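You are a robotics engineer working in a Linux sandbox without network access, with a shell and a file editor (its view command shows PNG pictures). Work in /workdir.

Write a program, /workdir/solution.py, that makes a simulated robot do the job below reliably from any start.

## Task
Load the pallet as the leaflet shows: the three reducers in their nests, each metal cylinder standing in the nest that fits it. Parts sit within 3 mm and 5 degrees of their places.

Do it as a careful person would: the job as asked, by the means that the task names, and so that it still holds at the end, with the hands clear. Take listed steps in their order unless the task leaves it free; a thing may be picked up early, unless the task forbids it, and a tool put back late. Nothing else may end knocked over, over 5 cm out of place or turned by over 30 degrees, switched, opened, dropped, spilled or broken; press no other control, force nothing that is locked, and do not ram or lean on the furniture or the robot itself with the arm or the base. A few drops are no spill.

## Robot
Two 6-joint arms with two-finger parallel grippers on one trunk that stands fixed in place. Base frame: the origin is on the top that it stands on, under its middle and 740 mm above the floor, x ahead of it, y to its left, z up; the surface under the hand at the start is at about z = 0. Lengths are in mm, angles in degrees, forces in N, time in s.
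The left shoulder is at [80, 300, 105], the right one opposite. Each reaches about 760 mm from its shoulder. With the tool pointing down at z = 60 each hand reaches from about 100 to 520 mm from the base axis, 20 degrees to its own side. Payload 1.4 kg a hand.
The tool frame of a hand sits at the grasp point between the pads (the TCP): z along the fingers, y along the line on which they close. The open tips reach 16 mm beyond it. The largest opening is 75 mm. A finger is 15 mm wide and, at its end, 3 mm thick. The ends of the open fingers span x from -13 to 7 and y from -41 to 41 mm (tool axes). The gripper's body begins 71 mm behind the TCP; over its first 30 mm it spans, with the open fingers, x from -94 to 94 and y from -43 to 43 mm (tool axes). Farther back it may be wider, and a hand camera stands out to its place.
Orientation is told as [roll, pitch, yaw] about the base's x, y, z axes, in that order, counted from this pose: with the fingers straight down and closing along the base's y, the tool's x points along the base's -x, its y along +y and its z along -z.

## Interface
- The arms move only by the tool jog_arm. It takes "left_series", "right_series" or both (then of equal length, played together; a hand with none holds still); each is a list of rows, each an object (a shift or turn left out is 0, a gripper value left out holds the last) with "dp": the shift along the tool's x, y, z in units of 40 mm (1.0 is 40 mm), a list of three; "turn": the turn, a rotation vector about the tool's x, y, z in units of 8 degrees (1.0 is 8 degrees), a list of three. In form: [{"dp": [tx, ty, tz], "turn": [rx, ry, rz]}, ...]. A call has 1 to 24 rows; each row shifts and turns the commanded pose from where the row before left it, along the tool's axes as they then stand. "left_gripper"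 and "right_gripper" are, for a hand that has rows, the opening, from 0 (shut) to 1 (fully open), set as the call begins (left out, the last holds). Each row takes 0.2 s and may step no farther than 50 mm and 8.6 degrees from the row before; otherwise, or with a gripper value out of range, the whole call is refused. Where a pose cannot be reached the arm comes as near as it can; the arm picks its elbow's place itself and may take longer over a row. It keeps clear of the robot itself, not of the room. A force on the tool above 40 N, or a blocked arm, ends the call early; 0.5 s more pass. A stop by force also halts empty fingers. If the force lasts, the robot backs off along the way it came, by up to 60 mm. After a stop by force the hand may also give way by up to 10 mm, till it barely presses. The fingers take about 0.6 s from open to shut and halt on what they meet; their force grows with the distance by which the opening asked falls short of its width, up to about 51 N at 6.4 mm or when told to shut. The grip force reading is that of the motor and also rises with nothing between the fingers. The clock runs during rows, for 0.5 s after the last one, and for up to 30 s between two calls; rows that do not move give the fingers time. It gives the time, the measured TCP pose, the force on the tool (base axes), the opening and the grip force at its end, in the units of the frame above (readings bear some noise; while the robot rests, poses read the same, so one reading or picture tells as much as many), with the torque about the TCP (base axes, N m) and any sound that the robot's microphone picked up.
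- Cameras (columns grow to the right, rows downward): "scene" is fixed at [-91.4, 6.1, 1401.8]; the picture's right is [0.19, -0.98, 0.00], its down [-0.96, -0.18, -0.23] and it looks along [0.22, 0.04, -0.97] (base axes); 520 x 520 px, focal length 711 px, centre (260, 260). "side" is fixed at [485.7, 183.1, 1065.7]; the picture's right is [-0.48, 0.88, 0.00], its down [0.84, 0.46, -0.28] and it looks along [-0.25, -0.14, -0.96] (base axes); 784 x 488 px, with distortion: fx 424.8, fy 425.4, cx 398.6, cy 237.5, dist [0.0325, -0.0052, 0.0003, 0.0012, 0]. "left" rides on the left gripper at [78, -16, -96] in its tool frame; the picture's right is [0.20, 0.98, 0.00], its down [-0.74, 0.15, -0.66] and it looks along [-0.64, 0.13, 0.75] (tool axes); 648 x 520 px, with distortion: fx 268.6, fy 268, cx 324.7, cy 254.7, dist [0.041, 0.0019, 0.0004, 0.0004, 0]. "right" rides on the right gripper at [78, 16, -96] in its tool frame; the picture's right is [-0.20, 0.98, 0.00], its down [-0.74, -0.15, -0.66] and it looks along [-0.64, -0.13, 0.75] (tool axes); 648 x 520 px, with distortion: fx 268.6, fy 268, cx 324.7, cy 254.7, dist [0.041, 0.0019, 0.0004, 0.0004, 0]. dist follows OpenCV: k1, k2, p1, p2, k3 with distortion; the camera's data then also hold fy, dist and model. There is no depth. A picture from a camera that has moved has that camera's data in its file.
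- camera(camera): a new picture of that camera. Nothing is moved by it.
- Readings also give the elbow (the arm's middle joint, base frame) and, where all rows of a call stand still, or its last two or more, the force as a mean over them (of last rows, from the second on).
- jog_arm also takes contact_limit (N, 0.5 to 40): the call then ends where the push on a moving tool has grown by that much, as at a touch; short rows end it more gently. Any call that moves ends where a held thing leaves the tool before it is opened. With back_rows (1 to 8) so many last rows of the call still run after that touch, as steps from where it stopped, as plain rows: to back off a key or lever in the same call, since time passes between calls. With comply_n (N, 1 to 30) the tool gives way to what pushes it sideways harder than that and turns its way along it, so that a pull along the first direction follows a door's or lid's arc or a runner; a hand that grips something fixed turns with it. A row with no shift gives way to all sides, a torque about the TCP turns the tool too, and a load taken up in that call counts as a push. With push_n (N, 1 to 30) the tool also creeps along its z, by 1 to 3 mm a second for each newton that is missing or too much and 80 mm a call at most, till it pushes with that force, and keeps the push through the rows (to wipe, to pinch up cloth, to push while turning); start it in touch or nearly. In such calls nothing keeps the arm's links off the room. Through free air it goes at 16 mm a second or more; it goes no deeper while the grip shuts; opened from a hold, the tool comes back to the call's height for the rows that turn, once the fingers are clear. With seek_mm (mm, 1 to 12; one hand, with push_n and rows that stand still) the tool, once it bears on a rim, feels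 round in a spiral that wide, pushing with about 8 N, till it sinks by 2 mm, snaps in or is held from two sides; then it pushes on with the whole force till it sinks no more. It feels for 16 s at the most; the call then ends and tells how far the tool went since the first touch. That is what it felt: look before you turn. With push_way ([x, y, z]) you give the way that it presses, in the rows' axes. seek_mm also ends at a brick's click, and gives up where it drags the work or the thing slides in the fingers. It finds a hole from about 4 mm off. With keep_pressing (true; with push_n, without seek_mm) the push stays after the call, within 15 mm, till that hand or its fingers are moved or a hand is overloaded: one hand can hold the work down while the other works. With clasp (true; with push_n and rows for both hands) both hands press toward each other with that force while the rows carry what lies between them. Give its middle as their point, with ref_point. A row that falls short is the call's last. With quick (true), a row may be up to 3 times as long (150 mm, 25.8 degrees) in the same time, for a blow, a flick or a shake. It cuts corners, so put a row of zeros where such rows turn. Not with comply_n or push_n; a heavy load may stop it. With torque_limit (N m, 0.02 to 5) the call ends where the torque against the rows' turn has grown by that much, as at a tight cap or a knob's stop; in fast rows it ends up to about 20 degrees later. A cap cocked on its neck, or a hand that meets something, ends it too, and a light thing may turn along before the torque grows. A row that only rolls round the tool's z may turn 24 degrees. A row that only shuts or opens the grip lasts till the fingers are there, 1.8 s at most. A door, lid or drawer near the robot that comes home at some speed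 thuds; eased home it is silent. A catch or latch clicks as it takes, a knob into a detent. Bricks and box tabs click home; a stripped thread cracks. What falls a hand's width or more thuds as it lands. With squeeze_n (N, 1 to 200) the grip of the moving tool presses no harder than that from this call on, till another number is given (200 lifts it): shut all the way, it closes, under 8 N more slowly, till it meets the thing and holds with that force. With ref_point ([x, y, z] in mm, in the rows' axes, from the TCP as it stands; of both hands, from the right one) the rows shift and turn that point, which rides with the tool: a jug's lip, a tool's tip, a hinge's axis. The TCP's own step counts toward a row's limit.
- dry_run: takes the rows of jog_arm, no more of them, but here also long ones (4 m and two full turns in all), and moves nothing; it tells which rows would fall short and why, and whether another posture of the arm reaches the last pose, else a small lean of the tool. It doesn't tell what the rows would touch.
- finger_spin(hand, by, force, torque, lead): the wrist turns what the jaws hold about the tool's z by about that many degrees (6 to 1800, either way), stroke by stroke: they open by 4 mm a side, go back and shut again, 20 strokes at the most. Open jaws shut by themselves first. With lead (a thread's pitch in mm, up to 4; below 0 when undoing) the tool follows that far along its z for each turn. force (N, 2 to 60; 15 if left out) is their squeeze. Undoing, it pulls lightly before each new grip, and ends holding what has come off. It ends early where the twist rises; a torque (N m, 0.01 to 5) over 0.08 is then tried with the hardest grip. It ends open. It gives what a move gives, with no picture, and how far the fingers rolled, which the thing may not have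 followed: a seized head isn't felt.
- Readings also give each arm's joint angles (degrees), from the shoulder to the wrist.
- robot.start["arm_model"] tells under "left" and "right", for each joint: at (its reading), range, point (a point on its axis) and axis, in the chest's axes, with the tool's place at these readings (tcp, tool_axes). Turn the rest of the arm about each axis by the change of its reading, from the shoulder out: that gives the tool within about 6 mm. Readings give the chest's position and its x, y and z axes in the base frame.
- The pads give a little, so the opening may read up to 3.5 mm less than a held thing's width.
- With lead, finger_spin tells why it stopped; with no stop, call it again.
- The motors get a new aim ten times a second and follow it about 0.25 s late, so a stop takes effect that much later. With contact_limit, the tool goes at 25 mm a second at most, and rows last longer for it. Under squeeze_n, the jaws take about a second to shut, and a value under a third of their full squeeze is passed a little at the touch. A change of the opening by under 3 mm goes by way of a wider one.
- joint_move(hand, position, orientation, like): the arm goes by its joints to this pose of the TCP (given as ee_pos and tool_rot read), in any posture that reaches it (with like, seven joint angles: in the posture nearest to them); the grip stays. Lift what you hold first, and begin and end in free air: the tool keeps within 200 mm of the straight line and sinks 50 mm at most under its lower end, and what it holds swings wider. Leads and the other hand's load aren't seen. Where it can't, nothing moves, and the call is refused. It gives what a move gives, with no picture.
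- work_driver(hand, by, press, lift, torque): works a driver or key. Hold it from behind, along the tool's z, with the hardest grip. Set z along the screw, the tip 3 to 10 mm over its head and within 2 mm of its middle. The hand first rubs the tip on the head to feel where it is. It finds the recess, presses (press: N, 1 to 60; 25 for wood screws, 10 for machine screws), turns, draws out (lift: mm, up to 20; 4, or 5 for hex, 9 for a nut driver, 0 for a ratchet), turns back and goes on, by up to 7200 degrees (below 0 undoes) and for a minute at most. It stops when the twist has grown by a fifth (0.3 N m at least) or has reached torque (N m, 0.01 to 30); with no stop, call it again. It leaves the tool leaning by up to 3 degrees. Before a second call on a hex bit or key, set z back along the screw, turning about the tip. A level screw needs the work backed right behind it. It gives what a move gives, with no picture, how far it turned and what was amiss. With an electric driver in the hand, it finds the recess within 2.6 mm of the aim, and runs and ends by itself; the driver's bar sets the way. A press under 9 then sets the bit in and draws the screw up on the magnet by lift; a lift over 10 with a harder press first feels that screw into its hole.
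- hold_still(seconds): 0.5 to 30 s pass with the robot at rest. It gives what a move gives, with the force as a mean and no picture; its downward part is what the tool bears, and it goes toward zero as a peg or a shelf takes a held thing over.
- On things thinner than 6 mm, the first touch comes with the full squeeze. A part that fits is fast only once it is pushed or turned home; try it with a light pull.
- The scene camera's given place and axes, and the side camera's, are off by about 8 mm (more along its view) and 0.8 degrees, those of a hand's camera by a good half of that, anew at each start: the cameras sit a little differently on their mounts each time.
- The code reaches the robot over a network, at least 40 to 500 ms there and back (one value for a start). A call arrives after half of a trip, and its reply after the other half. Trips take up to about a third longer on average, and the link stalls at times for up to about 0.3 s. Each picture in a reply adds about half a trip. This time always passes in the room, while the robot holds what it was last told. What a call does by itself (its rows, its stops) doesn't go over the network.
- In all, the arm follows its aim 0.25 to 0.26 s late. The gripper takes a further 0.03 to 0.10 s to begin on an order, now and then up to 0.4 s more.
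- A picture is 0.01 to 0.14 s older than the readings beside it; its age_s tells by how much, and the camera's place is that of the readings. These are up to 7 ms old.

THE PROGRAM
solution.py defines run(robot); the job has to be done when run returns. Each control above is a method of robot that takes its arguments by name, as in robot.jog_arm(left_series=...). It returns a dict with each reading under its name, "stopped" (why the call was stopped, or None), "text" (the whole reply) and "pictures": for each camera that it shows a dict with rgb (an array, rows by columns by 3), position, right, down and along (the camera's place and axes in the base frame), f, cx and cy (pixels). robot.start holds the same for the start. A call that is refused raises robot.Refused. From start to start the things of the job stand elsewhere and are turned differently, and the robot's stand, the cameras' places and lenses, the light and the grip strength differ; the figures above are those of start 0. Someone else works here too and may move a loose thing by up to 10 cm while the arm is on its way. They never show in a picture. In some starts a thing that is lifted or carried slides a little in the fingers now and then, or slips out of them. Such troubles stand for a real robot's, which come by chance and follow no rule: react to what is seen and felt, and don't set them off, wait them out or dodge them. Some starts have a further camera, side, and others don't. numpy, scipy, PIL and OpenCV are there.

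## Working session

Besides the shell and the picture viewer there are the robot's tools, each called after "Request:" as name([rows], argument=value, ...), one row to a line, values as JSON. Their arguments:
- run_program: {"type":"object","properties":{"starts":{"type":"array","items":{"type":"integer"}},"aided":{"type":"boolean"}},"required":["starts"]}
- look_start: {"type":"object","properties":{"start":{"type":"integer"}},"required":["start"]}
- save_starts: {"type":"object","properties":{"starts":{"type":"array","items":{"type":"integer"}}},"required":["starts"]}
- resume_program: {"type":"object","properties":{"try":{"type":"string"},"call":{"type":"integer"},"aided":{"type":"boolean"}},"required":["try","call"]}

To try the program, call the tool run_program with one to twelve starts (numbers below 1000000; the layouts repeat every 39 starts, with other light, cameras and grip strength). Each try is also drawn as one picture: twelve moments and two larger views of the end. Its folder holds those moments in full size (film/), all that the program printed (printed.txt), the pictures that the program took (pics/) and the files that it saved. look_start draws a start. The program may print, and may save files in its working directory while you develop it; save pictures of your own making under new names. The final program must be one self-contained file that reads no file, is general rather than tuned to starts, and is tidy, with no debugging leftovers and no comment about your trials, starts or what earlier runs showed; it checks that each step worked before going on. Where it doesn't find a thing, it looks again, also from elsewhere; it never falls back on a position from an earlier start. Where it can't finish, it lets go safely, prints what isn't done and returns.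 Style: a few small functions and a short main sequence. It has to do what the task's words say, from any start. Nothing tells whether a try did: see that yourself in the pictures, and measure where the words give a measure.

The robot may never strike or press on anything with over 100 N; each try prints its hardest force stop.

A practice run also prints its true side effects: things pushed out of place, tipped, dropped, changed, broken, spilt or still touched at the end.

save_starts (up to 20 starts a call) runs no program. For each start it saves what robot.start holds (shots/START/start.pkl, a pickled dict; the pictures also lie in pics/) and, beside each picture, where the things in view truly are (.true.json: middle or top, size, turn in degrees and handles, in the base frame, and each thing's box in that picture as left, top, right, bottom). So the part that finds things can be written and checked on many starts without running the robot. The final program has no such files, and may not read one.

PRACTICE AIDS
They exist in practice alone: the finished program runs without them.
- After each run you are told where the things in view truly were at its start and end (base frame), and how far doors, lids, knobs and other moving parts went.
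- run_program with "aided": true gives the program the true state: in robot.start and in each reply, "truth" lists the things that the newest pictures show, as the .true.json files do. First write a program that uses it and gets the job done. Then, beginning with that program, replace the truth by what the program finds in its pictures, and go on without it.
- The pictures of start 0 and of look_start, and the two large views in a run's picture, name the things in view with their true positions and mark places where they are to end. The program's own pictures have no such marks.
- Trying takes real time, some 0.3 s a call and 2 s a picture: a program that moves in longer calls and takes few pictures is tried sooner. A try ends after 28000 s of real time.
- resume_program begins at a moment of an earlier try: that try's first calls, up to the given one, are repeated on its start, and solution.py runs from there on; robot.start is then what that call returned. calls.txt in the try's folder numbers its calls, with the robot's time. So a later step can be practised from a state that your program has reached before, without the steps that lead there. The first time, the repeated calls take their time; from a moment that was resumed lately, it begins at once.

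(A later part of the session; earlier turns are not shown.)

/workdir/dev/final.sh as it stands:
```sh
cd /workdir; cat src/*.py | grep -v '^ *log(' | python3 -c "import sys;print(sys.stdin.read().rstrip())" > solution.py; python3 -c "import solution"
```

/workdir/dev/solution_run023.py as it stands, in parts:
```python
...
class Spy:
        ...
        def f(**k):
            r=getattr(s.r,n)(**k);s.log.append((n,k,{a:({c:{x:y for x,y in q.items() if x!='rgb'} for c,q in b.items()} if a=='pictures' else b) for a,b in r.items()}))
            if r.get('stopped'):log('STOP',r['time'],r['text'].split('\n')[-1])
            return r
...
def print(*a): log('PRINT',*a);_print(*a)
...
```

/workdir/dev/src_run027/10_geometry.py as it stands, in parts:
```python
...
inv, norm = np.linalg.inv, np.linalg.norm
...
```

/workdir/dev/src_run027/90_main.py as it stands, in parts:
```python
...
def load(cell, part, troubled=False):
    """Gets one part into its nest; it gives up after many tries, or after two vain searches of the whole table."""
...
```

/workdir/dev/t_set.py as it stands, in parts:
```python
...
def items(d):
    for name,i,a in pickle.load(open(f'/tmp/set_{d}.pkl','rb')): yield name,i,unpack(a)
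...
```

Request:
run_program(starts=[82,80])

```text
start 82: the program ran to its end; ended at 579 s after 409 calls; force stops 0; side effects: none; picture: runs/030_start82/film.png
truly, at the start (base frame, mm): loading pallet middle [319.0, 55.0, 16.0], turned 40.0 degrees; blue reducer middle [541.0, 323.0, 16.0], turned -80.0 degrees; red reducer middle [341.0, 295.0, 16.0], turned 24.0 degrees; green reducer middle [450.0, 292.0, 16.0], turned -19.0 degrees; steel cylinder middle [503.0, -296.0, 29.0], turned 111.0 degrees; copper cylinder middle [240.0, -301.0, 38.0], turned 175.0 degrees; aluminium cylinder middle [209.0, -201.0, 35.0], turned 83.0 degrees; brass cylinder middle [388.0, -200.0, 33.0], turned 104.0 degrees; leaflet middle [650.0, 46.0, 133.0], turned -96.0 degrees
truly, at the end (base frame, mm): loading pallet middle [319.0, 55.0, 16.0], turned 40.0 degrees; blue reducer middle [226.0, -13.0, 30.0], turned -180.0 degrees; red reducer middle [288.0, 39.0, 30.0], turned -86.0 degrees; green reducer middle [414.0, 144.0, 30.0], turned -18.0 degrees; steel cylinder middle [226.0, -14.0, 43.0], turned 161.0 degrees; copper cylinder middle [289.0, 39.0, 52.0], turned -106.0 degrees; aluminium cylinder middle [351.0, 92.0, 49.0], turned 63.0 degrees; brass cylinder middle [415.0, 144.0, 47.0], turned 115.0 degrees
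setup the blue reducer is no longer where it was seen
put near the wall 52
The pallet is loaded.

start 80: the program ran to its end; ended at 726 s after 537 calls; force stops 0; side effects: none; picture: runs/030_start80/film.png
truly, at the start (base frame, mm): loading pallet middle [367.0, 200.0, 16.0], turned -72.0 degrees; blue reducer middle [289.0, 462.0, 16.0], turned -100.0 degrees; red reducer middle [183.0, 550.0, 16.0], turned -59.0 degrees; green reducer middle [500.0, 494.0, 16.0], turned -53.0 degrees; steel cylinder middle [98.0, -101.0, 29.0], turned 130.0 degrees; copper cylinder middle [326.0, -113.0, 38.0], turned 144.0 degrees; aluminium cylinder middle [123.0, 154.0, 35.0], turned 73.0 degrees; brass cylinder middle [186.0, -177.0, 33.0], turned -57.0 degrees; leaflet middle [621.0, 162.0, 133.0], turned -91.0 degrees
truly, at the end (base frame, mm): loading pallet middle [367.0, 200.0, 16.0], turned -72.0 degrees; blue reducer middle [340.0, 313.0, 30.0], turned -162.0 degrees; red reducer middle [364.0, 235.0, 30.0], turned -171.0 degrees; green reducer middle [415.0, 79.0, 30.0], turned -108.0 degrees; steel cylinder middle [340.0, 313.0, 43.0], turned -132.0 degrees; copper cylinder middle [364.0, 235.0, 52.0], turned -169.0 degrees; aluminium cylinder middle [390.0, 157.0, 49.0], turned 151.0 degrees; brass cylinder middle [416.0, 78.0, 47.0], turned -100.0 degrees
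put near the wall 72
put near the wall 52
The pallet is loaded.
```

```bash
cd /workdir; for s in 82 80; do grep -h "WALL\|PLAN [br][le]\|PRINT\|STOP" runs/030_start$s/trace.txt | cut -c1-60 | tr '\n' ';'; echo; echo; done; sh dev/final.sh; cp solution.py dev/solution_final2.py; wc -l solution.py; grep -nE "(^| )log\(|pickle|open\(|truth|widths" solution.py; awk 'length>120{print FNR": "length}' solution.py; sed -n '/^def run/,$p' solution.py
```

```text
[74] PRINT setup the blue reducer is no longer where it was ;[96] PLAN blue reducer left 2.81 18.00 None;[140] WALL 21.69;[142] WALL 21.35;[143] WALL 22.05;[144] WALL 20.81;[145] WALL 20.34;[146] WALL 21.20;[150] PRINT put near the wall 52;[150] PLAN red reducer left 7.00 39.00 None;[158] WALL 19.94;[159] WALL 21.26;[160] WALL 21.26;[162] WALL 21.47;[163] WALL 20.13;[164] WALL 19.91;[409] PRINT The pallet is loaded.;

[107] PRINT put near the wall 72;[113] PLAN blue reducer left 5.56 32.00 None;[124] WALL 24.18;[159] WALL 23.22;[161] WALL 21.03;[163] WALL 19.50;[164] WALL 23.08;[165] WALL 20.24;[166] WALL 19.06;[167] WALL 16.98;[168] WALL 15.34;[169] WALL 14.53;[170] WALL 14.43;[174] PRINT put near the wall 52;[176] PLAN red reducer left 7.08 39.00 None;[184] WALL 14.71;[185] WALL 14.42;[186] WALL 14.57;[188] WALL 14.51;[189] WALL 13.29;[190] WALL 12.78;[537] PRINT The pallet is loaded.;

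1614 solution.py
def run(robot):
    cell = Cell(robot)
    try:
        prepare(cell)
        for part in PARTS:
            load(cell, part)
        inspect(cell)
    except (Trouble, robot.Refused) as trouble:
        print(f"Stopped: {trouble}.")
    withdraw(cell)
    missing = [part.name for part in PARTS if part not in cell.seated]
    print("Not done: " + ", ".join(missing) if missing else "The pallet is loaded.")
```

Request:
run_program(starts=[99,100,101,102,103,104,105,106,107,108,109,110])

```text
start 99: the program ran to its end; ended at 498 s after 429 calls; force stops 0; side effects: none; picture: runs/031_start99/film.png
truly, at the start (base frame, mm): loading pallet middle [214.0, 166.0, 16.0], turned -101.0 degrees; blue reducer middle [284.0, 513.0, 16.0], turned 75.0 degrees; red reducer middle [363.0, 123.0, 16.0], turned -41.0 degrees; green reducer middle [382.0, 313.0, 16.0], turned 152.0 degrees; steel cylinder middle [437.0, -106.0, 29.0], turned -101.0 degrees; copper cylinder middle [339.0, -210.0, 38.0], turned -166.0 degrees; aluminium cylinder middle [170.0, -195.0, 35.0], turned 96.0 degrees; brass cylinder middle [392.0, -204.0, 33.0], turned 43.0 degrees; leaflet middle [590.0, 251.0, 133.0], turned -82.0 degrees
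truly, at the end (base frame, mm): loading pallet middle [214.0, 166.0, 16.0], turned -101.0 degrees; blue reducer middle [245.0, 277.0, 30.0], turned 84.0 degrees; red reducer middle [229.0, 197.0, 30.0], turned -72.0 degrees; green reducer middle [196.0, 37.0, 30.0], turned 91.0 degrees; steel cylinder middle [245.0, 277.0, 43.0], turned -32.0 degrees; copper cylinder middle [229.0, 197.0, 52.0], turned -86.0 degrees; aluminium cylinder middle [212.0, 117.0, 49.0], turned 76.0 degrees; brass cylinder middle [196.0, 37.0, 47.0], turned 93.0 degrees
The pallet is loaded.

start 100: the program ran to its end; ended at 1601 s after 1944 calls; force stops 0; side effects: none; picture: runs/031_start100/film.png
truly, at the start (base frame, mm): loading pallet middle [213.0, 194.0, 16.0], turned 90.0 degrees; blue reducer middle [348.0, 328.0, 16.0], turned 7.0 degrees; red reducer middle [394.0, 161.0, 16.0], turned -173.0 degrees; green reducer middle [239.0, 476.0, 16.0], turned 72.0 degrees; steel cylinder middle [418.0, 38.0, 29.0], turned 97.0 degrees; copper cylinder middle [289.0, -337.0, 38.0], turned -124.0 degrees; aluminium cylinder middle [247.0, -252.0, 35.0], turned -46.0 degrees; brass cylinder middle [434.0, -82.0, 33.0], turned -130.0 degrees; leaflet middle [578.0, 98.0, 133.0], turned -90.0 degrees
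truly, at the end (base frame, mm): loading pallet middle [213.0, 194.0, 16.0], turned 90.0 degrees; blue reducer middle [206.0, 79.0, 30.0], turned -62.0 degrees; red reducer middle [206.0, 161.0, 30.0], turned 148.0 degrees; green reducer middle [204.0, 325.0, 30.0], turned 83.0 degrees; steel cylinder middle [206.0, 79.0, 43.0], turned 68.0 degrees; copper cylinder middle [206.0, 161.0, 52.0], turned -143.0 degrees; aluminium cylinder middle [205.0, 243.0, 49.0], turned 113.0 degrees; brass cylinder middle [204.0, 325.0, 47.0], turned 142.0 degrees
Looking again: the copper cylinder slipped out of the fingers.
Looking again: the copper cylinder slipped out of the fingers.
Looking again: the copper cylinder slipped out of the fingers.
Looking again: the copper cylinder slipped out of the fingers.
Looking again: the aluminium cylinder is no longer where it was seen.
Looking again: the brass cylinder is no longer where it was seen.
Looking again: the brass cylinder slipped out of the fingers.
The pallet is loaded.

start 101: the program ran to its end; ended at 1086 s after 708 calls; force stops 0; side effects: none; picture: runs/031_start101/film.png
truly, at the start (base frame, mm): loading pallet middle [273.0, -25.0, 16.0], turned 86.0 degrees; blue reducer middle [436.0, 368.0, 16.0], turned -108.0 degrees; red reducer middle [318.0, 417.0, 16.0], turned -157.0 degrees; green reducer middle [492.0, 250.0, 16.0], turned 100.0 degrees; steel cylinder middle [403.0, -210.0, 29.0], turned -43.0 degrees; copper cylinder middle [487.0, -286.0, 38.0], turned 110.0 degrees; aluminium cylinder middle [404.0, -360.0, 35.0], turned 72.0 degrees; brass cylinder middle [292.0, -277.0, 33.0], turned 147.0 degrees; leaflet middle [656.0, -8.0, 133.0], turned -90.0 degrees
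truly, at the end (base frame, mm): loading pallet middle [273.0, -25.0, 16.0], turned 86.0 degrees; blue reducer middle [256.0, -140.0, 30.0], turned 178.0 degrees; red reducer middle [262.0, -59.0, 30.0], turned 109.0 degrees; green reducer middle [275.0, 106.0, 30.0], turned 61.0 degrees; steel cylinder middle [256.0, -141.0, 43.0], turned 3.0 degrees; copper cylinder middle [262.0, -58.0, 52.0], turned -36.0 degrees; aluminium cylinder middle [269.0, 24.0, 49.0], turned 137.0 degrees; brass cylinder middle [275.0, 106.0, 47.0], turned 31.0 degrees
Looking again: the green reducer is no longer where it was seen.
Looking again: the copper cylinder slipped out of the fingers.
Looking again: the copper cylinder slipped out of the fingers.
Looking again: the brass cylinder slipped out of the fingers.
The pallet is loaded.

start 102: the program ran to its end; ended at 642 s after 492 calls; force stops 0; side effects: none; picture: runs/031_start102/film.png
truly, at the start (base frame, mm): loading pallet middle [298.0, 247.0, 16.0], turned 97.0 degrees; blue reducer middle [136.0, 493.0, 16.0], turned -8.0 degrees; red reducer middle [412.0, 541.0, 16.0], turned 52.0 degrees; green reducer middle [459.0, 214.0, 16.0], turned -112.0 degrees; steel cylinder middle [132.0, -52.0, 29.0], turned 133.0 degrees; copper cylinder middle [560.0, -156.0, 38.0], turned 165.0 degrees; aluminium cylinder middle [211.0, -137.0, 35.0], turned 62.0 degrees; brass cylinder middle [432.0, -73.0, 33.0], turned 78.0 degrees; leaflet middle [637.0, 281.0, 133.0], turned -89.0 degrees; belt pulley middle [345.0, -676.0, 10.0], turned -90.0 degrees
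truly, at the end (base frame, mm): loading pallet middle [298.0, 247.0, 16.0], turned 97.0 degrees; blue reducer middle [304.0, 132.0, 30.0], turned -141.0 degrees; red reducer middle [293.0, 213.0, 30.0], turned -20.0 degrees; green reducer middle [274.0, 376.0, 30.0], turned -44.0 degrees; steel cylinder middle [304.0, 132.0, 43.0], turned 151.0 degrees; copper cylinder middle [293.0, 213.0, 52.0], turned -129.0 degrees; aluminium cylinder middle [284.0, 294.0, 49.0], turned 109.0 degrees; brass cylinder middle [274.0, 376.0, 47.0], turned 125.0 degrees
Looking again: the steel cylinder is no longer where it was seen.
The pallet is loaded.

start 103: the program ran to its end; ended at 644 s after 558 calls; force stops 0; side effects: none; picture: runs/031_start103/film.png
truly, at the start (base frame, mm): loading pallet middle [222.0, 127.0, 16.0], turned -177.0 degrees; blue reducer middle [380.0, 368.0, 16.0], turned -46.0 degrees; red reducer middle [479.0, 558.0, 16.0], turned -57.0 degrees; green reducer middle [458.0, 246.0, 16.0], turned 163.0 degrees; steel cylinder middle [494.0, 169.0, 29.0], turned -164.0 degrees; copper cylinder middle [175.0, 20.0, 38.0], turned -25.0 degrees; aluminium cylinder middle [386.0, -17.0, 35.0], turned 25.0 degrees; brass cylinder middle [423.0, -108.0, 33.0], turned 75.0 degrees; leaflet middle [659.0, 200.0, 133.0], turned -88.0 degrees
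truly, at the end (base frame, mm): loading pallet middle [222.0, 127.0, 16.0], turned -177.0 degrees; blue reducer middle [338.0, 125.0, 30.0], turned -84.0 degrees; red reducer middle [256.0, 121.0, 30.0], turned -125.0 degrees; green reducer middle [91.0, 112.0, 30.0], turned 36.0 degrees; steel cylinder middle [339.0, 125.0, 43.0], turned -161.0 degrees; copper cylinder middle [256.0, 121.0, 52.0], turned 8.0 degrees; aluminium cylinder middle [174.0, 116.0, 49.0], turned 39.0 degrees; brass cylinder middle [92.0, 113.0, 47.0], turned -21.0 degrees
The pallet is loaded.

start 104: the program ran to its end; ended at 611 s after 689 calls; force stops 0; side effects: none; picture: runs/031_start104/film.png
truly, at the start (base frame, mm): loading pallet middle [266.0, -176.0, 16.0], turned -78.0 degrees; blue reducer middle [488.0, 124.0, 16.0], turned 167.0 degrees; red reducer middle [368.0, 275.0, 16.0], turned -162.0 degrees; green reducer middle [120.0, 72.0, 16.0], turned -80.0 degrees; steel cylinder middle [453.0, -70.0, 29.0], turned 177.0 degrees; copper cylinder middle [391.0, -312.0, 38.0], turned 35.0 degrees; aluminium cylinder middle [418.0, -199.0, 35.0], turned -35.0 degrees; brass cylinder middle [433.0, -475.0, 33.0], turned -57.0 degrees; leaflet middle [603.0, -165.0, 133.0], turned -94.0 degrees
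truly, at the end (base frame, mm): loading pallet middle [266.0, -176.0, 16.0], turned -78.0 degrees; blue reducer middle [250.0, -61.0, 30.0], turned 130.0 degrees; red reducer middle [267.0, -141.0, 30.0], turned 130.0 degrees; green reducer middle [299.0, -302.0, 30.0], turned -129.0 degrees; steel cylinder middle [250.0, -61.0, 43.0], turned -130.0 degrees; copper cylinder middle [267.0, -141.0, 52.0], turned 67.0 degrees; aluminium cylinder middle [283.0, -222.0, 49.0], turned 18.0 degrees; brass cylinder middle [299.0, -302.0, 47.0], turned -34.0 degrees
The pallet is loaded.

start 105: the program ran to its end; ended at 498 s after 379 calls; force stops 0; side effects: none; picture: runs/031_start105/film.png
truly, at the start (base frame, mm): loading pallet middle [299.0, 84.0, 16.0], turned 4.0 degrees; blue reducer middle [247.0, 270.0, 16.0], turned 128.0 degrees; red reducer middle [400.0, 240.0, 16.0], turned 95.0 degrees; green reducer middle [433.0, -107.0, 16.0], turned 134.0 degrees; steel cylinder middle [445.0, -483.0, 29.0], turned 61.0 degrees; copper cylinder middle [346.0, -530.0, 38.0], turned -136.0 degrees; aluminium cylinder middle [467.0, -227.0, 35.0], turned 137.0 degrees; brass cylinder middle [356.0, -341.0, 33.0], turned -4.0 degrees; leaflet middle [634.0, -78.0, 133.0], turned -90.0 degrees
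truly, at the end (base frame, mm): loading pallet middle [299.0, 84.0, 16.0], turned 4.0 degrees; blue reducer middle [183.0, 85.0, 30.0], turned 73.0 degrees; red reducer middle [265.0, 91.0, 30.0], turned 70.0 degrees; green reducer middle [429.0, 102.0, 30.0], turned 160.0 degrees; steel cylinder middle [184.0, 85.0, 43.0], turned 166.0 degrees; copper cylinder middle [265.0, 90.0, 52.0], turned -30.0 degrees; aluminium cylinder middle [346.0, 95.0, 49.0], turned 171.0 degrees; brass cylinder middle [429.0, 103.0, 47.0], turned 51.0 degrees
The pallet is loaded.

start 106: the program ran to its end; ended at 532 s after 455 calls; force stops 0; side effects: none; picture: runs/031_start106/film.png
truly, at the start (base frame, mm): loading pallet middle [313.0, 225.0, 16.0], turned 86.0 degrees; blue reducer middle [316.0, 481.0, 16.0], turned -66.0 degrees; red reducer middle [168.0, 552.0, 16.0], turned -129.0 degrees; green reducer middle [478.0, 323.0, 16.0], turned -154.0 degrees; steel cylinder middle [321.0, -149.0, 29.0], turned -28.0 degrees; copper cylinder middle [385.0, -135.0, 38.0], turned 154.0 degrees; aluminium cylinder middle [111.0, 56.0, 35.0], turned 51.0 degrees; brass cylinder middle [472.0, 3.0, 33.0], turned 68.0 degrees; leaflet middle [646.0, 251.0, 133.0], turned -89.0 degrees; belt pulley middle [345.0, -626.0, 10.0], turned -90.0 degrees
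truly, at the end (base frame, mm): loading pallet middle [313.0, 225.0, 16.0], turned 86.0 degrees; blue reducer middle [297.0, 110.0, 30.0], turned -161.0 degrees; red reducer middle [304.0, 192.0, 30.0], turned 107.0 degrees; green reducer middle [315.0, 356.0, 30.0], turned -110.0 degrees; steel cylinder middle [297.0, 109.0, 43.0], turned 26.0 degrees; copper cylinder middle [304.0, 192.0, 52.0], turned 180.0 degrees; aluminium cylinder middle [309.0, 274.0, 49.0], turned 136.0 degrees; brass cylinder middle [315.0, 357.0, 47.0], turned 113.0 degrees
The pallet is loaded.

start 107: the program ran to its end; ended at 972 s after 1150 calls; force stops 0; side effects: none; picture: runs/031_start107/film.png
truly, at the start (base frame, mm): loading pallet middle [265.0, 258.0, 16.0], turned -78.0 degrees; blue reducer middle [371.0, 614.0, 16.0], turned 61.0 degrees; red reducer middle [179.0, 657.0, 16.0], turned 102.0 degrees; green reducer middle [412.0, 277.0, 16.0], turned -67.0 degrees; steel cylinder middle [335.0, 16.0, 29.0], turned -63.0 degrees; copper cylinder middle [462.0, 115.0, 38.0], turned -58.0 degrees; aluminium cylinder middle [218.0, -98.0, 35.0], turned -150.0 degrees; brass cylinder middle [368.0, -76.0, 33.0], turned -112.0 degrees; leaflet middle [658.0, 287.0, 133.0], turned -91.0 degrees
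truly, at the end (base frame, mm): loading pallet middle [265.0, 258.0, 16.0], turned -78.0 degrees; blue reducer middle [248.0, 374.0, 30.0], turned -51.0 degrees; red reducer middle [266.0, 293.0, 30.0], turned -32.0 degrees; green reducer middle [300.0, 132.0, 30.0], turned -101.0 degrees; steel cylinder middle [248.0, 373.0, 43.0], turned 50.0 degrees; copper cylinder middle [267.0, 293.0, 52.0], turned -24.0 degrees; aluminium cylinder middle [283.0, 212.0, 49.0], turned -129.0 degrees; brass cylinder middle [300.0, 132.0, 47.0], turned -107.0 degrees
Looking again: the blue reducer slipped out of the fingers.
Looking again: the red reducer slipped out of the fingers.
Looking again: the red reducer is no longer where it was seen.
Looking again: the aluminium cylinder slipped out of the fingers.
Looking again: the aluminium cylinder slipped out of the fingers.
The pallet is loaded.

start 108: the program ran to its end; ended at 666 s after 523 calls; force stops 0; side effects: none; picture: runs/031_start108/film.png
truly, at the start (base frame, mm): loading pallet middle [190.0, -5.0, 16.0], turned 84.0 degrees; blue reducer middle [396.0, 124.0, 16.0], turned -180.0 degrees; red reducer middle [355.0, 328.0, 16.0], turned 132.0 degrees; green reducer middle [165.0, 317.0, 16.0], turned -154.0 degrees; steel cylinder middle [257.0, -286.0, 29.0], turned 169.0 degrees; copper cylinder middle [419.0, -354.0, 38.0], turned 145.0 degrees; aluminium cylinder middle [435.0, 17.0, 35.0], turned -36.0 degrees; brass cylinder middle [471.0, -242.0, 33.0], turned 167.0 degrees; leaflet middle [615.0, 94.0, 133.0], turned -83.0 degrees
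truly, at the end (base frame, mm): loading pallet middle [190.0, -4.0, 16.0], turned 84.0 degrees; blue reducer middle [171.0, -118.0, 30.0], turned 134.0 degrees; red reducer middle [179.0, -37.0, 30.0], turned 48.0 degrees; green reducer middle [195.0, 127.0, 30.0], turned 82.0 degrees; steel cylinder middle [171.0, -118.0, 43.0], turned -76.0 degrees; copper cylinder middle [179.0, -36.0, 52.0], turned -139.0 degrees; aluminium cylinder middle [187.0, 44.0, 49.0], turned -71.0 degrees; brass cylinder middle [195.0, 127.0, 47.0], turned -137.0 degrees
The pallet is loaded.

start 109: the program ran to its end; ended at 1031 s after 686 calls; force stops 0; side effects: none; picture: runs/031_start109/film.png
truly, at the start (base frame, mm): loading pallet middle [409.0, 222.0, 16.0], turned -91.0 degrees; blue reducer middle [367.0, 564.0, 16.0], turned -68.0 degrees; red reducer middle [167.0, 533.0, 16.0], turned -58.0 degrees; green reducer middle [153.0, 375.0, 16.0], turned 175.0 degrees; steel cylinder middle [223.0, 57.0, 29.0], turned -93.0 degrees; copper cylinder middle [405.0, -46.0, 38.0], turned 170.0 degrees; aluminium cylinder middle [339.0, -98.0, 35.0], turned 123.0 degrees; brass cylinder middle [278.0, -5.0, 33.0], turned 56.0 degrees; leaflet middle [639.0, 179.0, 133.0], turned -91.0 degrees; belt pulley middle [345.0, -676.0, 10.0], turned -90.0 degrees
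truly, at the end (base frame, mm): loading pallet middle [409.0, 222.0, 16.0], turned -91.0 degrees; blue reducer middle [418.0, 337.0, 30.0], turned -49.0 degrees; red reducer middle [417.0, 255.0, 30.0], turned -175.0 degrees; green reducer middle [416.0, 91.0, 30.0], turned -27.0 degrees; steel cylinder middle [418.0, 336.0, 43.0], turned -23.0 degrees; copper cylinder middle [418.0, 255.0, 52.0], turned -140.0 degrees; aluminium cylinder middle [416.0, 173.0, 49.0], turned 123.0 degrees; brass cylinder middle [416.0, 92.0, 47.0], turned 56.0 degrees
Looking again: the red reducer is no longer where it was seen.
Looking again: the left arm was stopped short of its goal.
Looking again: the left arm was stopped short of its goal.
Looking again: the left arm was stopped short of its goal.
Looking again: the left arm was stopped short of its goal.
Looking again: the left arm was stopped short of its goal.
Looking again: the left arm was stopped short of its goal.
Looking again: the left arm was stopped short of its goal.
The pallet is loaded.

start 110: the program ran to its end; ended at 589 s after 413 calls; force stops 0; side effects: none; picture: runs/031_start110/film.png
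truly, at the start (base frame, mm): loading pallet middle [289.0, 57.0, 16.0], turned -96.0 degrees; blue reducer middle [454.0, 210.0, 16.0], turned 58.0 degrees; red reducer middle [259.0, 369.0, 16.0], turned 76.0 degrees; green reducer middle [380.0, 502.0, 16.0], turned 35.0 degrees; steel cylinder middle [470.0, -268.0, 29.0], turned 48.0 degrees; copper cylinder middle [341.0, -227.0, 38.0], turned -17.0 degrees; aluminium cylinder middle [458.0, -30.0, 35.0], turned 120.0 degrees; brass cylinder middle [462.0, -175.0, 33.0], turned -89.0 degrees; leaflet middle [644.0, 115.0, 133.0], turned -83.0 degrees
truly, at the end (base frame, mm): loading pallet middle [289.0, 57.0, 16.0], turned -96.0 degrees; blue reducer middle [309.0, 171.0, 30.0], turned 13.0 degrees; red reducer middle [301.0, 90.0, 30.0], turned -1.0 degrees; green reducer middle [285.0, -74.0, 30.0], turned -51.0 degrees; steel cylinder middle [310.0, 171.0, 43.0], turned 101.0 degrees; copper cylinder middle [301.0, 89.0, 52.0], turned 36.0 degrees; aluminium cylinder middle [293.0, 8.0, 49.0], turned 124.0 degrees; brass cylinder middle [285.0, -74.0, 47.0], turned -35.0 degrees
Looking again: the steel cylinder is not seen down in its nest.
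Looking again: something holds the right arm back.
The pallet is loaded.
```

```bash
cd /workdir; python3 - <<'E'
import numpy as np
# pallet (x,y,yaw) and true end middles: blue, red, green, steel, copper, alu, brass
D={99:((214,166,-101),[(245,277,30),(229,197,30),(196,37,30),(245,277,43),(229,197,52),(212,117,49),(196,37,47)]),
100:((213,194,90),[(206,79,30),(206,161,30),(204,325,30),(206,79,43),(206,161,52),(205,243,49),(204,325,47)]),
101:((273,-25,86),[(256,-140,30),(262,-59,30),(275,106,30),(256,-141,43),(262,-58,52),(269,24,49),(275,106,47)]),
102:((298,247,97),[(304,132,30),(293,213,30),(274,376,30),(304,132,43),(293,213,52),(284,294,49),(274,376,47)]),
103:((222,127,-177),[(338,125,30),(256,121,30),(91,112,30),(339,125,43),(256,121,52),(174,116,49),(92,113,47)]),
104:((266,-176,-78),[(250,-61,30),(267,-141,30),(299,-302,30),(250,-61,43),(267,-141,52),(283,-222,49),(299,-302,47)]),
105:((299,84,4),[(183,85,30),(265,91,30),(429,102,30),(184,85,43),(265,90,52),(346,95,49),(429,103,47)]),
106:((313,225,86),[(297,110,30),(304,192,30),(315,356,30),(297,109,43),(304,192,52),(309,274,49),(315,357,47)]),
107:((265,258,-78),[(248,374,30),(266,293,30),(300,132,30),(248,373,43),(267,293,52),(283,212,49),(300,132,47)]),
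108:((190,-4,84),[(171,-118,30),(179,-37,30),(195,127,30),(171,-118,43),(179,-36,52),(187,44,49),(195,127,47)]),
109:((409,222,-91),[(418,337,30),(417,255,30),(416,91,30),(418,336,43),(418,255,52),(416,173,49),(416,92,47)]),
110:((289,57,-96),[(309,171,30),(301,90,30),(285,-74,30),(310,171,43),(301,89,52),(293,8,49),(285,-74,47)])}
N=np.array([(-115+82*i,8) for i in (0,1,3,0,1,2,3)]);Z=14+np.array([31.5,31.5,31.5,58,75,70,65])/2
for s,((x,y,a),P) in D.items():
    P=np.array(P,float);c,n=np.cos(np.radians(a)),np.sin(np.radians(a));L=(P[:,:2]-(x,y))@np.array([[c,-n],[n,c]])
    print(s,'worst sideways %.1f mm, height %.1f mm'%(np.linalg.norm(L-N,axis=1).max(),abs(P[:,2]-Z).max()),end='; ')
E
echo; for s in 109 110; do grep -n "joint_move" runs/031_start$s/calls.txt | tr '\n' ';'; echo; done
```

```text
99 worst sideways 1.4 mm, height 0.5 mm; 100 worst sideways 1.0 mm, height 0.5 mm; 101 worst sideways 2.1 mm, height 0.5 mm; 102 worst sideways 1.1 mm, height 0.5 mm; 103 worst sideways 1.7 mm, height 0.5 mm; 104 worst sideways 2.1 mm, height 0.5 mm; 105 worst sideways 1.9 mm, height 0.5 mm; 106 worst sideways 1.8 mm, height 0.5 mm; 107 worst sideways 2.1 mm, height 0.5 mm; 108 worst sideways 1.6 mm, height 0.5 mm; 109 worst sideways 1.7 mm, height 0.5 mm; 110 worst sideways 1.7 mm, height 0.5 mm; 
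188:188 299.2 s joint_move;224:224 347.9 s joint_move;262:262 410.1 s joint_move;303:303 465.5 s joint_move;345:345 525.1 s joint_move;392:392 596.7 s joint_move;436:436 663.0 s joint_move;
```

View /workdir/runs/031_start109/film.png

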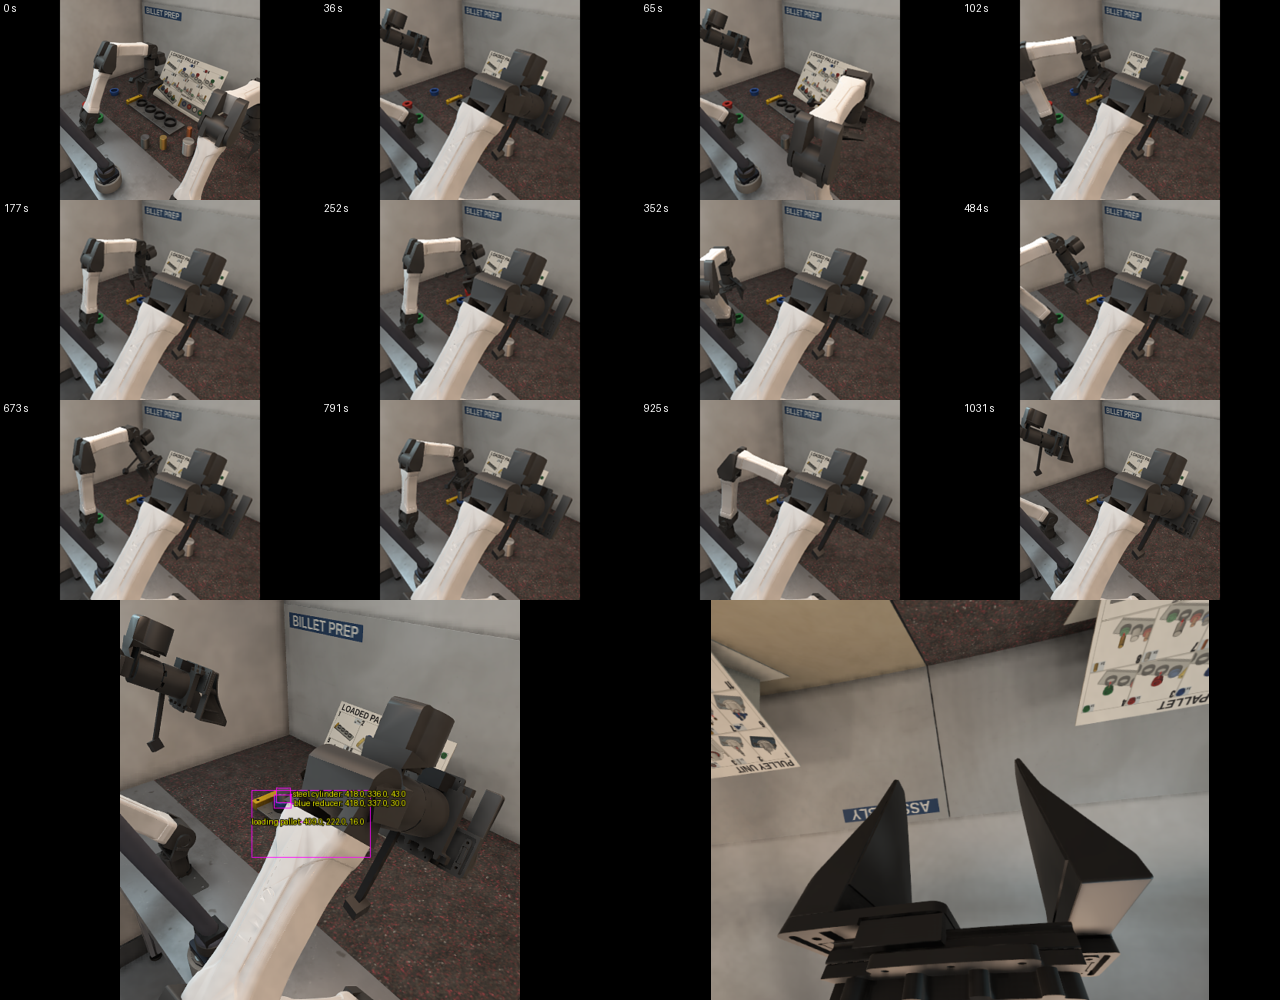

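View /workdir/runs/031_start110/film.png

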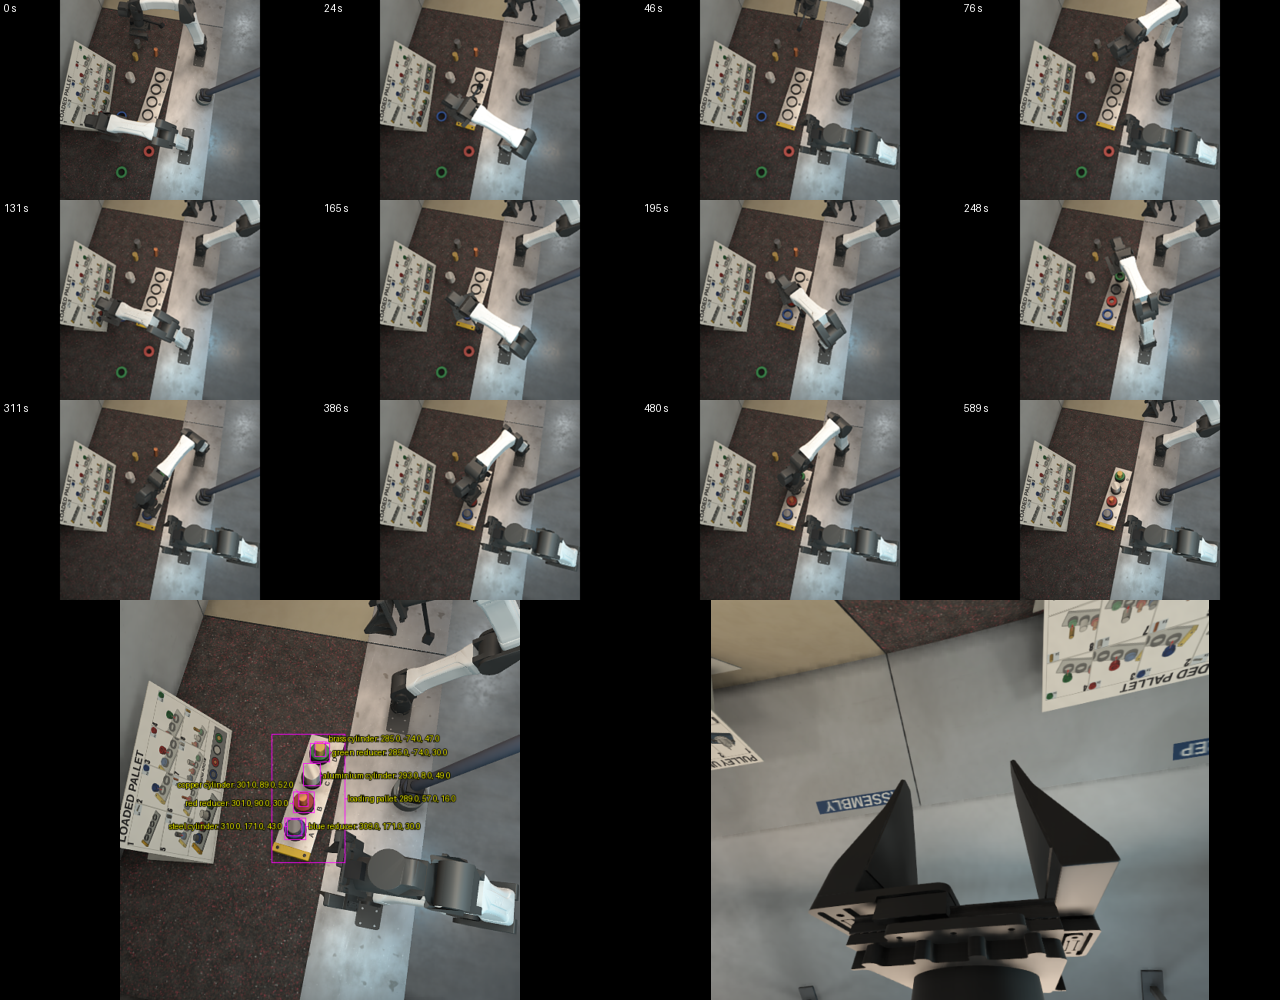

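```bash
cd /workdir; python3 - <<'E'
import glob,json,numpy as np
def seq(d):
    calls=[l.split() for l in open(d+'/calls.txt') if l[0].isdigit()]
    files=iter(sorted([f for f in glob.glob(d+'/pics/*.png') if not f.split('/')[-1].startswith('000')],key=lambda f:int(f.split('/')[-1].split('_')[0])))
    return [(int(c[0]),c[1],c[3],next(files) if c[3]=='camera' else None) for c in calls]
S=seq('runs/031_start109')
for i,c in enumerate(S):
    if c[2]=='joint_move':
        j=max(k for k in range(i) if S[k][3]);p=json.load(open(S[j][3][:-4]+'.json'))
        print(c[0],'last pic',S[j][0],S[j][3].split('/')[-1],np.round(p['position']),''.join(x[2][0] for x in S[j:i]))
print('last pic',[c[3] for c in S if c[3]][-4:])
S=seq('runs/031_start110');out=[]
for i,c in enumerate(S):
    if c[3] and c[0]>215:
        p=json.load(open(c[3][:-4]+'.json'));n=0
        while i+n+1<len(S) and S[i+n+1][2]=='jog_arm':n+=1
        out.append(f"{c[0]}:{c[3].split('/')[-1][:-4]}{np.round(p['position']).astype(int).tolist()}+{n}")
print(' '.join(out))
E
```

```text
188 last pic 185 216_left.png [159. 294. 173.] cjj
224 last pic 221 255_left.png [158. 295. 176.] cjj
262 last pic 259 296_left.png [159. 295. 176.] cjj
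303 last pic 300 340_left.png [160. 313. 183.] cjj
345 last pic 342 384_left.png [157. 294. 174.] cjj
392 last pic 389 433_left.png [157. 294. 175.] cjj
436 last pic 433 479_left.png [159. 313. 185.] cjj
last pic ['runs/031_start109/pics/723_left.png', 'runs/031_start109/pics/727_left.png', 'runs/031_start109/pics/731_left.png', 'runs/031_start109/pics/735_left.png']
224:254_left[199, 143, 298]+0 227:257_left[148, 57, 274]+1 231:262_left[236, 294, 247]+0 240:271_right[200, -230, 237]+1 242:273_right[216, -227, 176]+2 245:277_right[233, -228, 131]+3 251:283_right[238, -3, 244]+2 254:286_right[239, 1, 198]+3 258:291_right[239, 3, 181]+3 262:295_right[238, 4, 187]+2 265:298_right[237, 4, 184]+5 271:304_right[234, -3, 186]+2 276:310_right[329, -88, 241]+2 279:313_right[344, -77, 170]+7 291:326_left[130, 55, 261]+0 294:329_left[202, -8, 309]+0 299:334_right[345, -183, 226]+0 302:338_right[381, -21, 325]+0 305:341_right[449, -58, 328]+0 308:344_right[242, 22, 267]+1 312:348_right[326, -77, 238]+1 314:351_right[335, -62, 168]+3 318:355_right[347, -50, 127]+5 326:363_right[226, -82, 245]+2 329:366_right[231, -78, 178]+3 333:371_right[229, -76, 163]+2 336:374_right[228, -76, 164]+4 341:379_right[224, -85, 182]+1 348:386_right[325, -211, 231]+1 350:388_right[340, -198, 166]+4 355:394_right[355, -193, 121]+3 361:400_right[231, -173, 237]+1 363:402_right[238, -173, 185]+1 365:404_right[239, -171, 172]+5 371:410_right[238, -182, 177]+1 381:421_left[218, 278, 231]+1 385:425_left[177, 217, 246]+1 389:429_left[231, 216, 231]+1 393:433_left[231, 215, 256]+0 399:440_right[213, -111, 245]+1 403:444_right[186, -180, 230]+1 407:448_right[224, -208, 242]+4
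```

```bash
cd /workdir && cmp solution.py dev/solution_final2.py && echo same && python -m py_compile solution.py && wc -l solution.py && grep -nE "open\(|pickle|imwrite|imread|truth" solution.py; ls runs | tail -14; cat runs/031_start110/printed.txt | tail -30; ls runs/031_start110/pics | grep -E "^(34[5-9]|35[0-9])"; grep -nE "^ *(34[5-9]|35[0-9])" runs/031_start110/calls.txt | cut -c1-260
```

```text
same
1614 solution.py
030_start80
030_start82
031_start100
031_start101
031_start102
031_start103
031_start104
031_start105
031_start106
031_start107
031_start108
031_start109
031_start110
031_start99
Looking again: the steel cylinder is not seen down in its nest.
Looking again: something holds the right arm back.
The pallet is loaded.
348_right.json
348_right.png
351_right.json
351_right.png
355_right.json
355_right.png
345:345 496.8 s jog_arm
346:346 497.0 s dry_run
347:347 500.0 s jog_arm
348:348 500.1 s camera
349:349 502.5 s jog_arm
350:350 502.6 s camera
351:351 504.4 s jog_arm
352:352 506.0 s jog_arm
353:353 507.6 s jog_arm
354:354 509.0 s jog_arm
355:355 509.1 s camera
356:356 510.7 s jog_arm
357:357 512.8 s jog_arm
358:358 514.6 s jog_arm
359:359 515.0 s dry_run
```

View /workdir/runs/031_start110/pics/351_right.png

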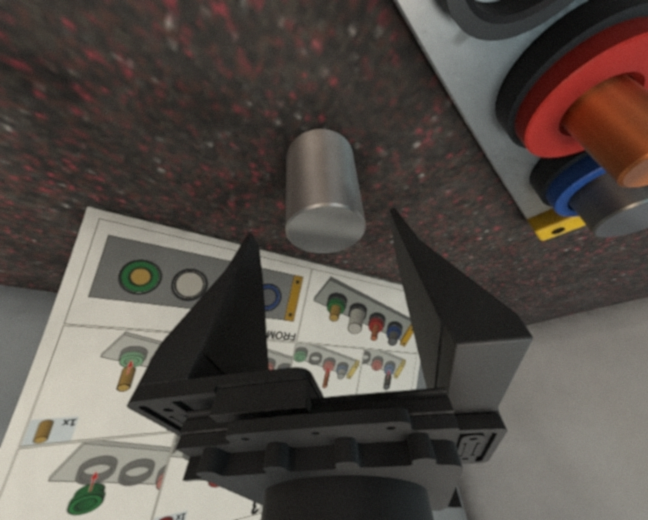

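View /workdir/runs/031_start110/pics/355_right.png

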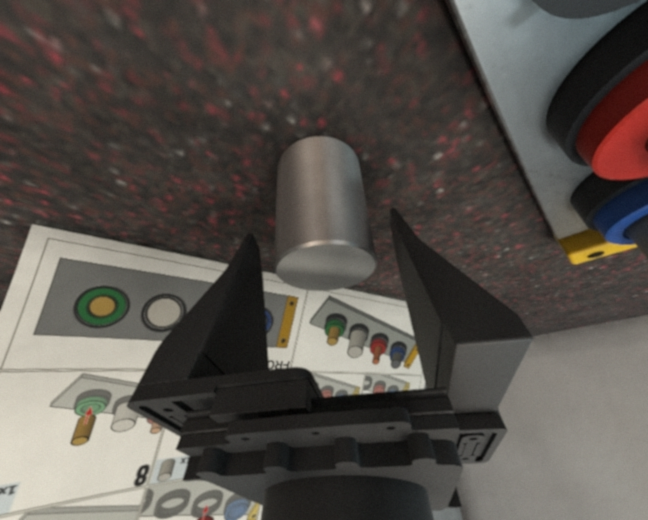

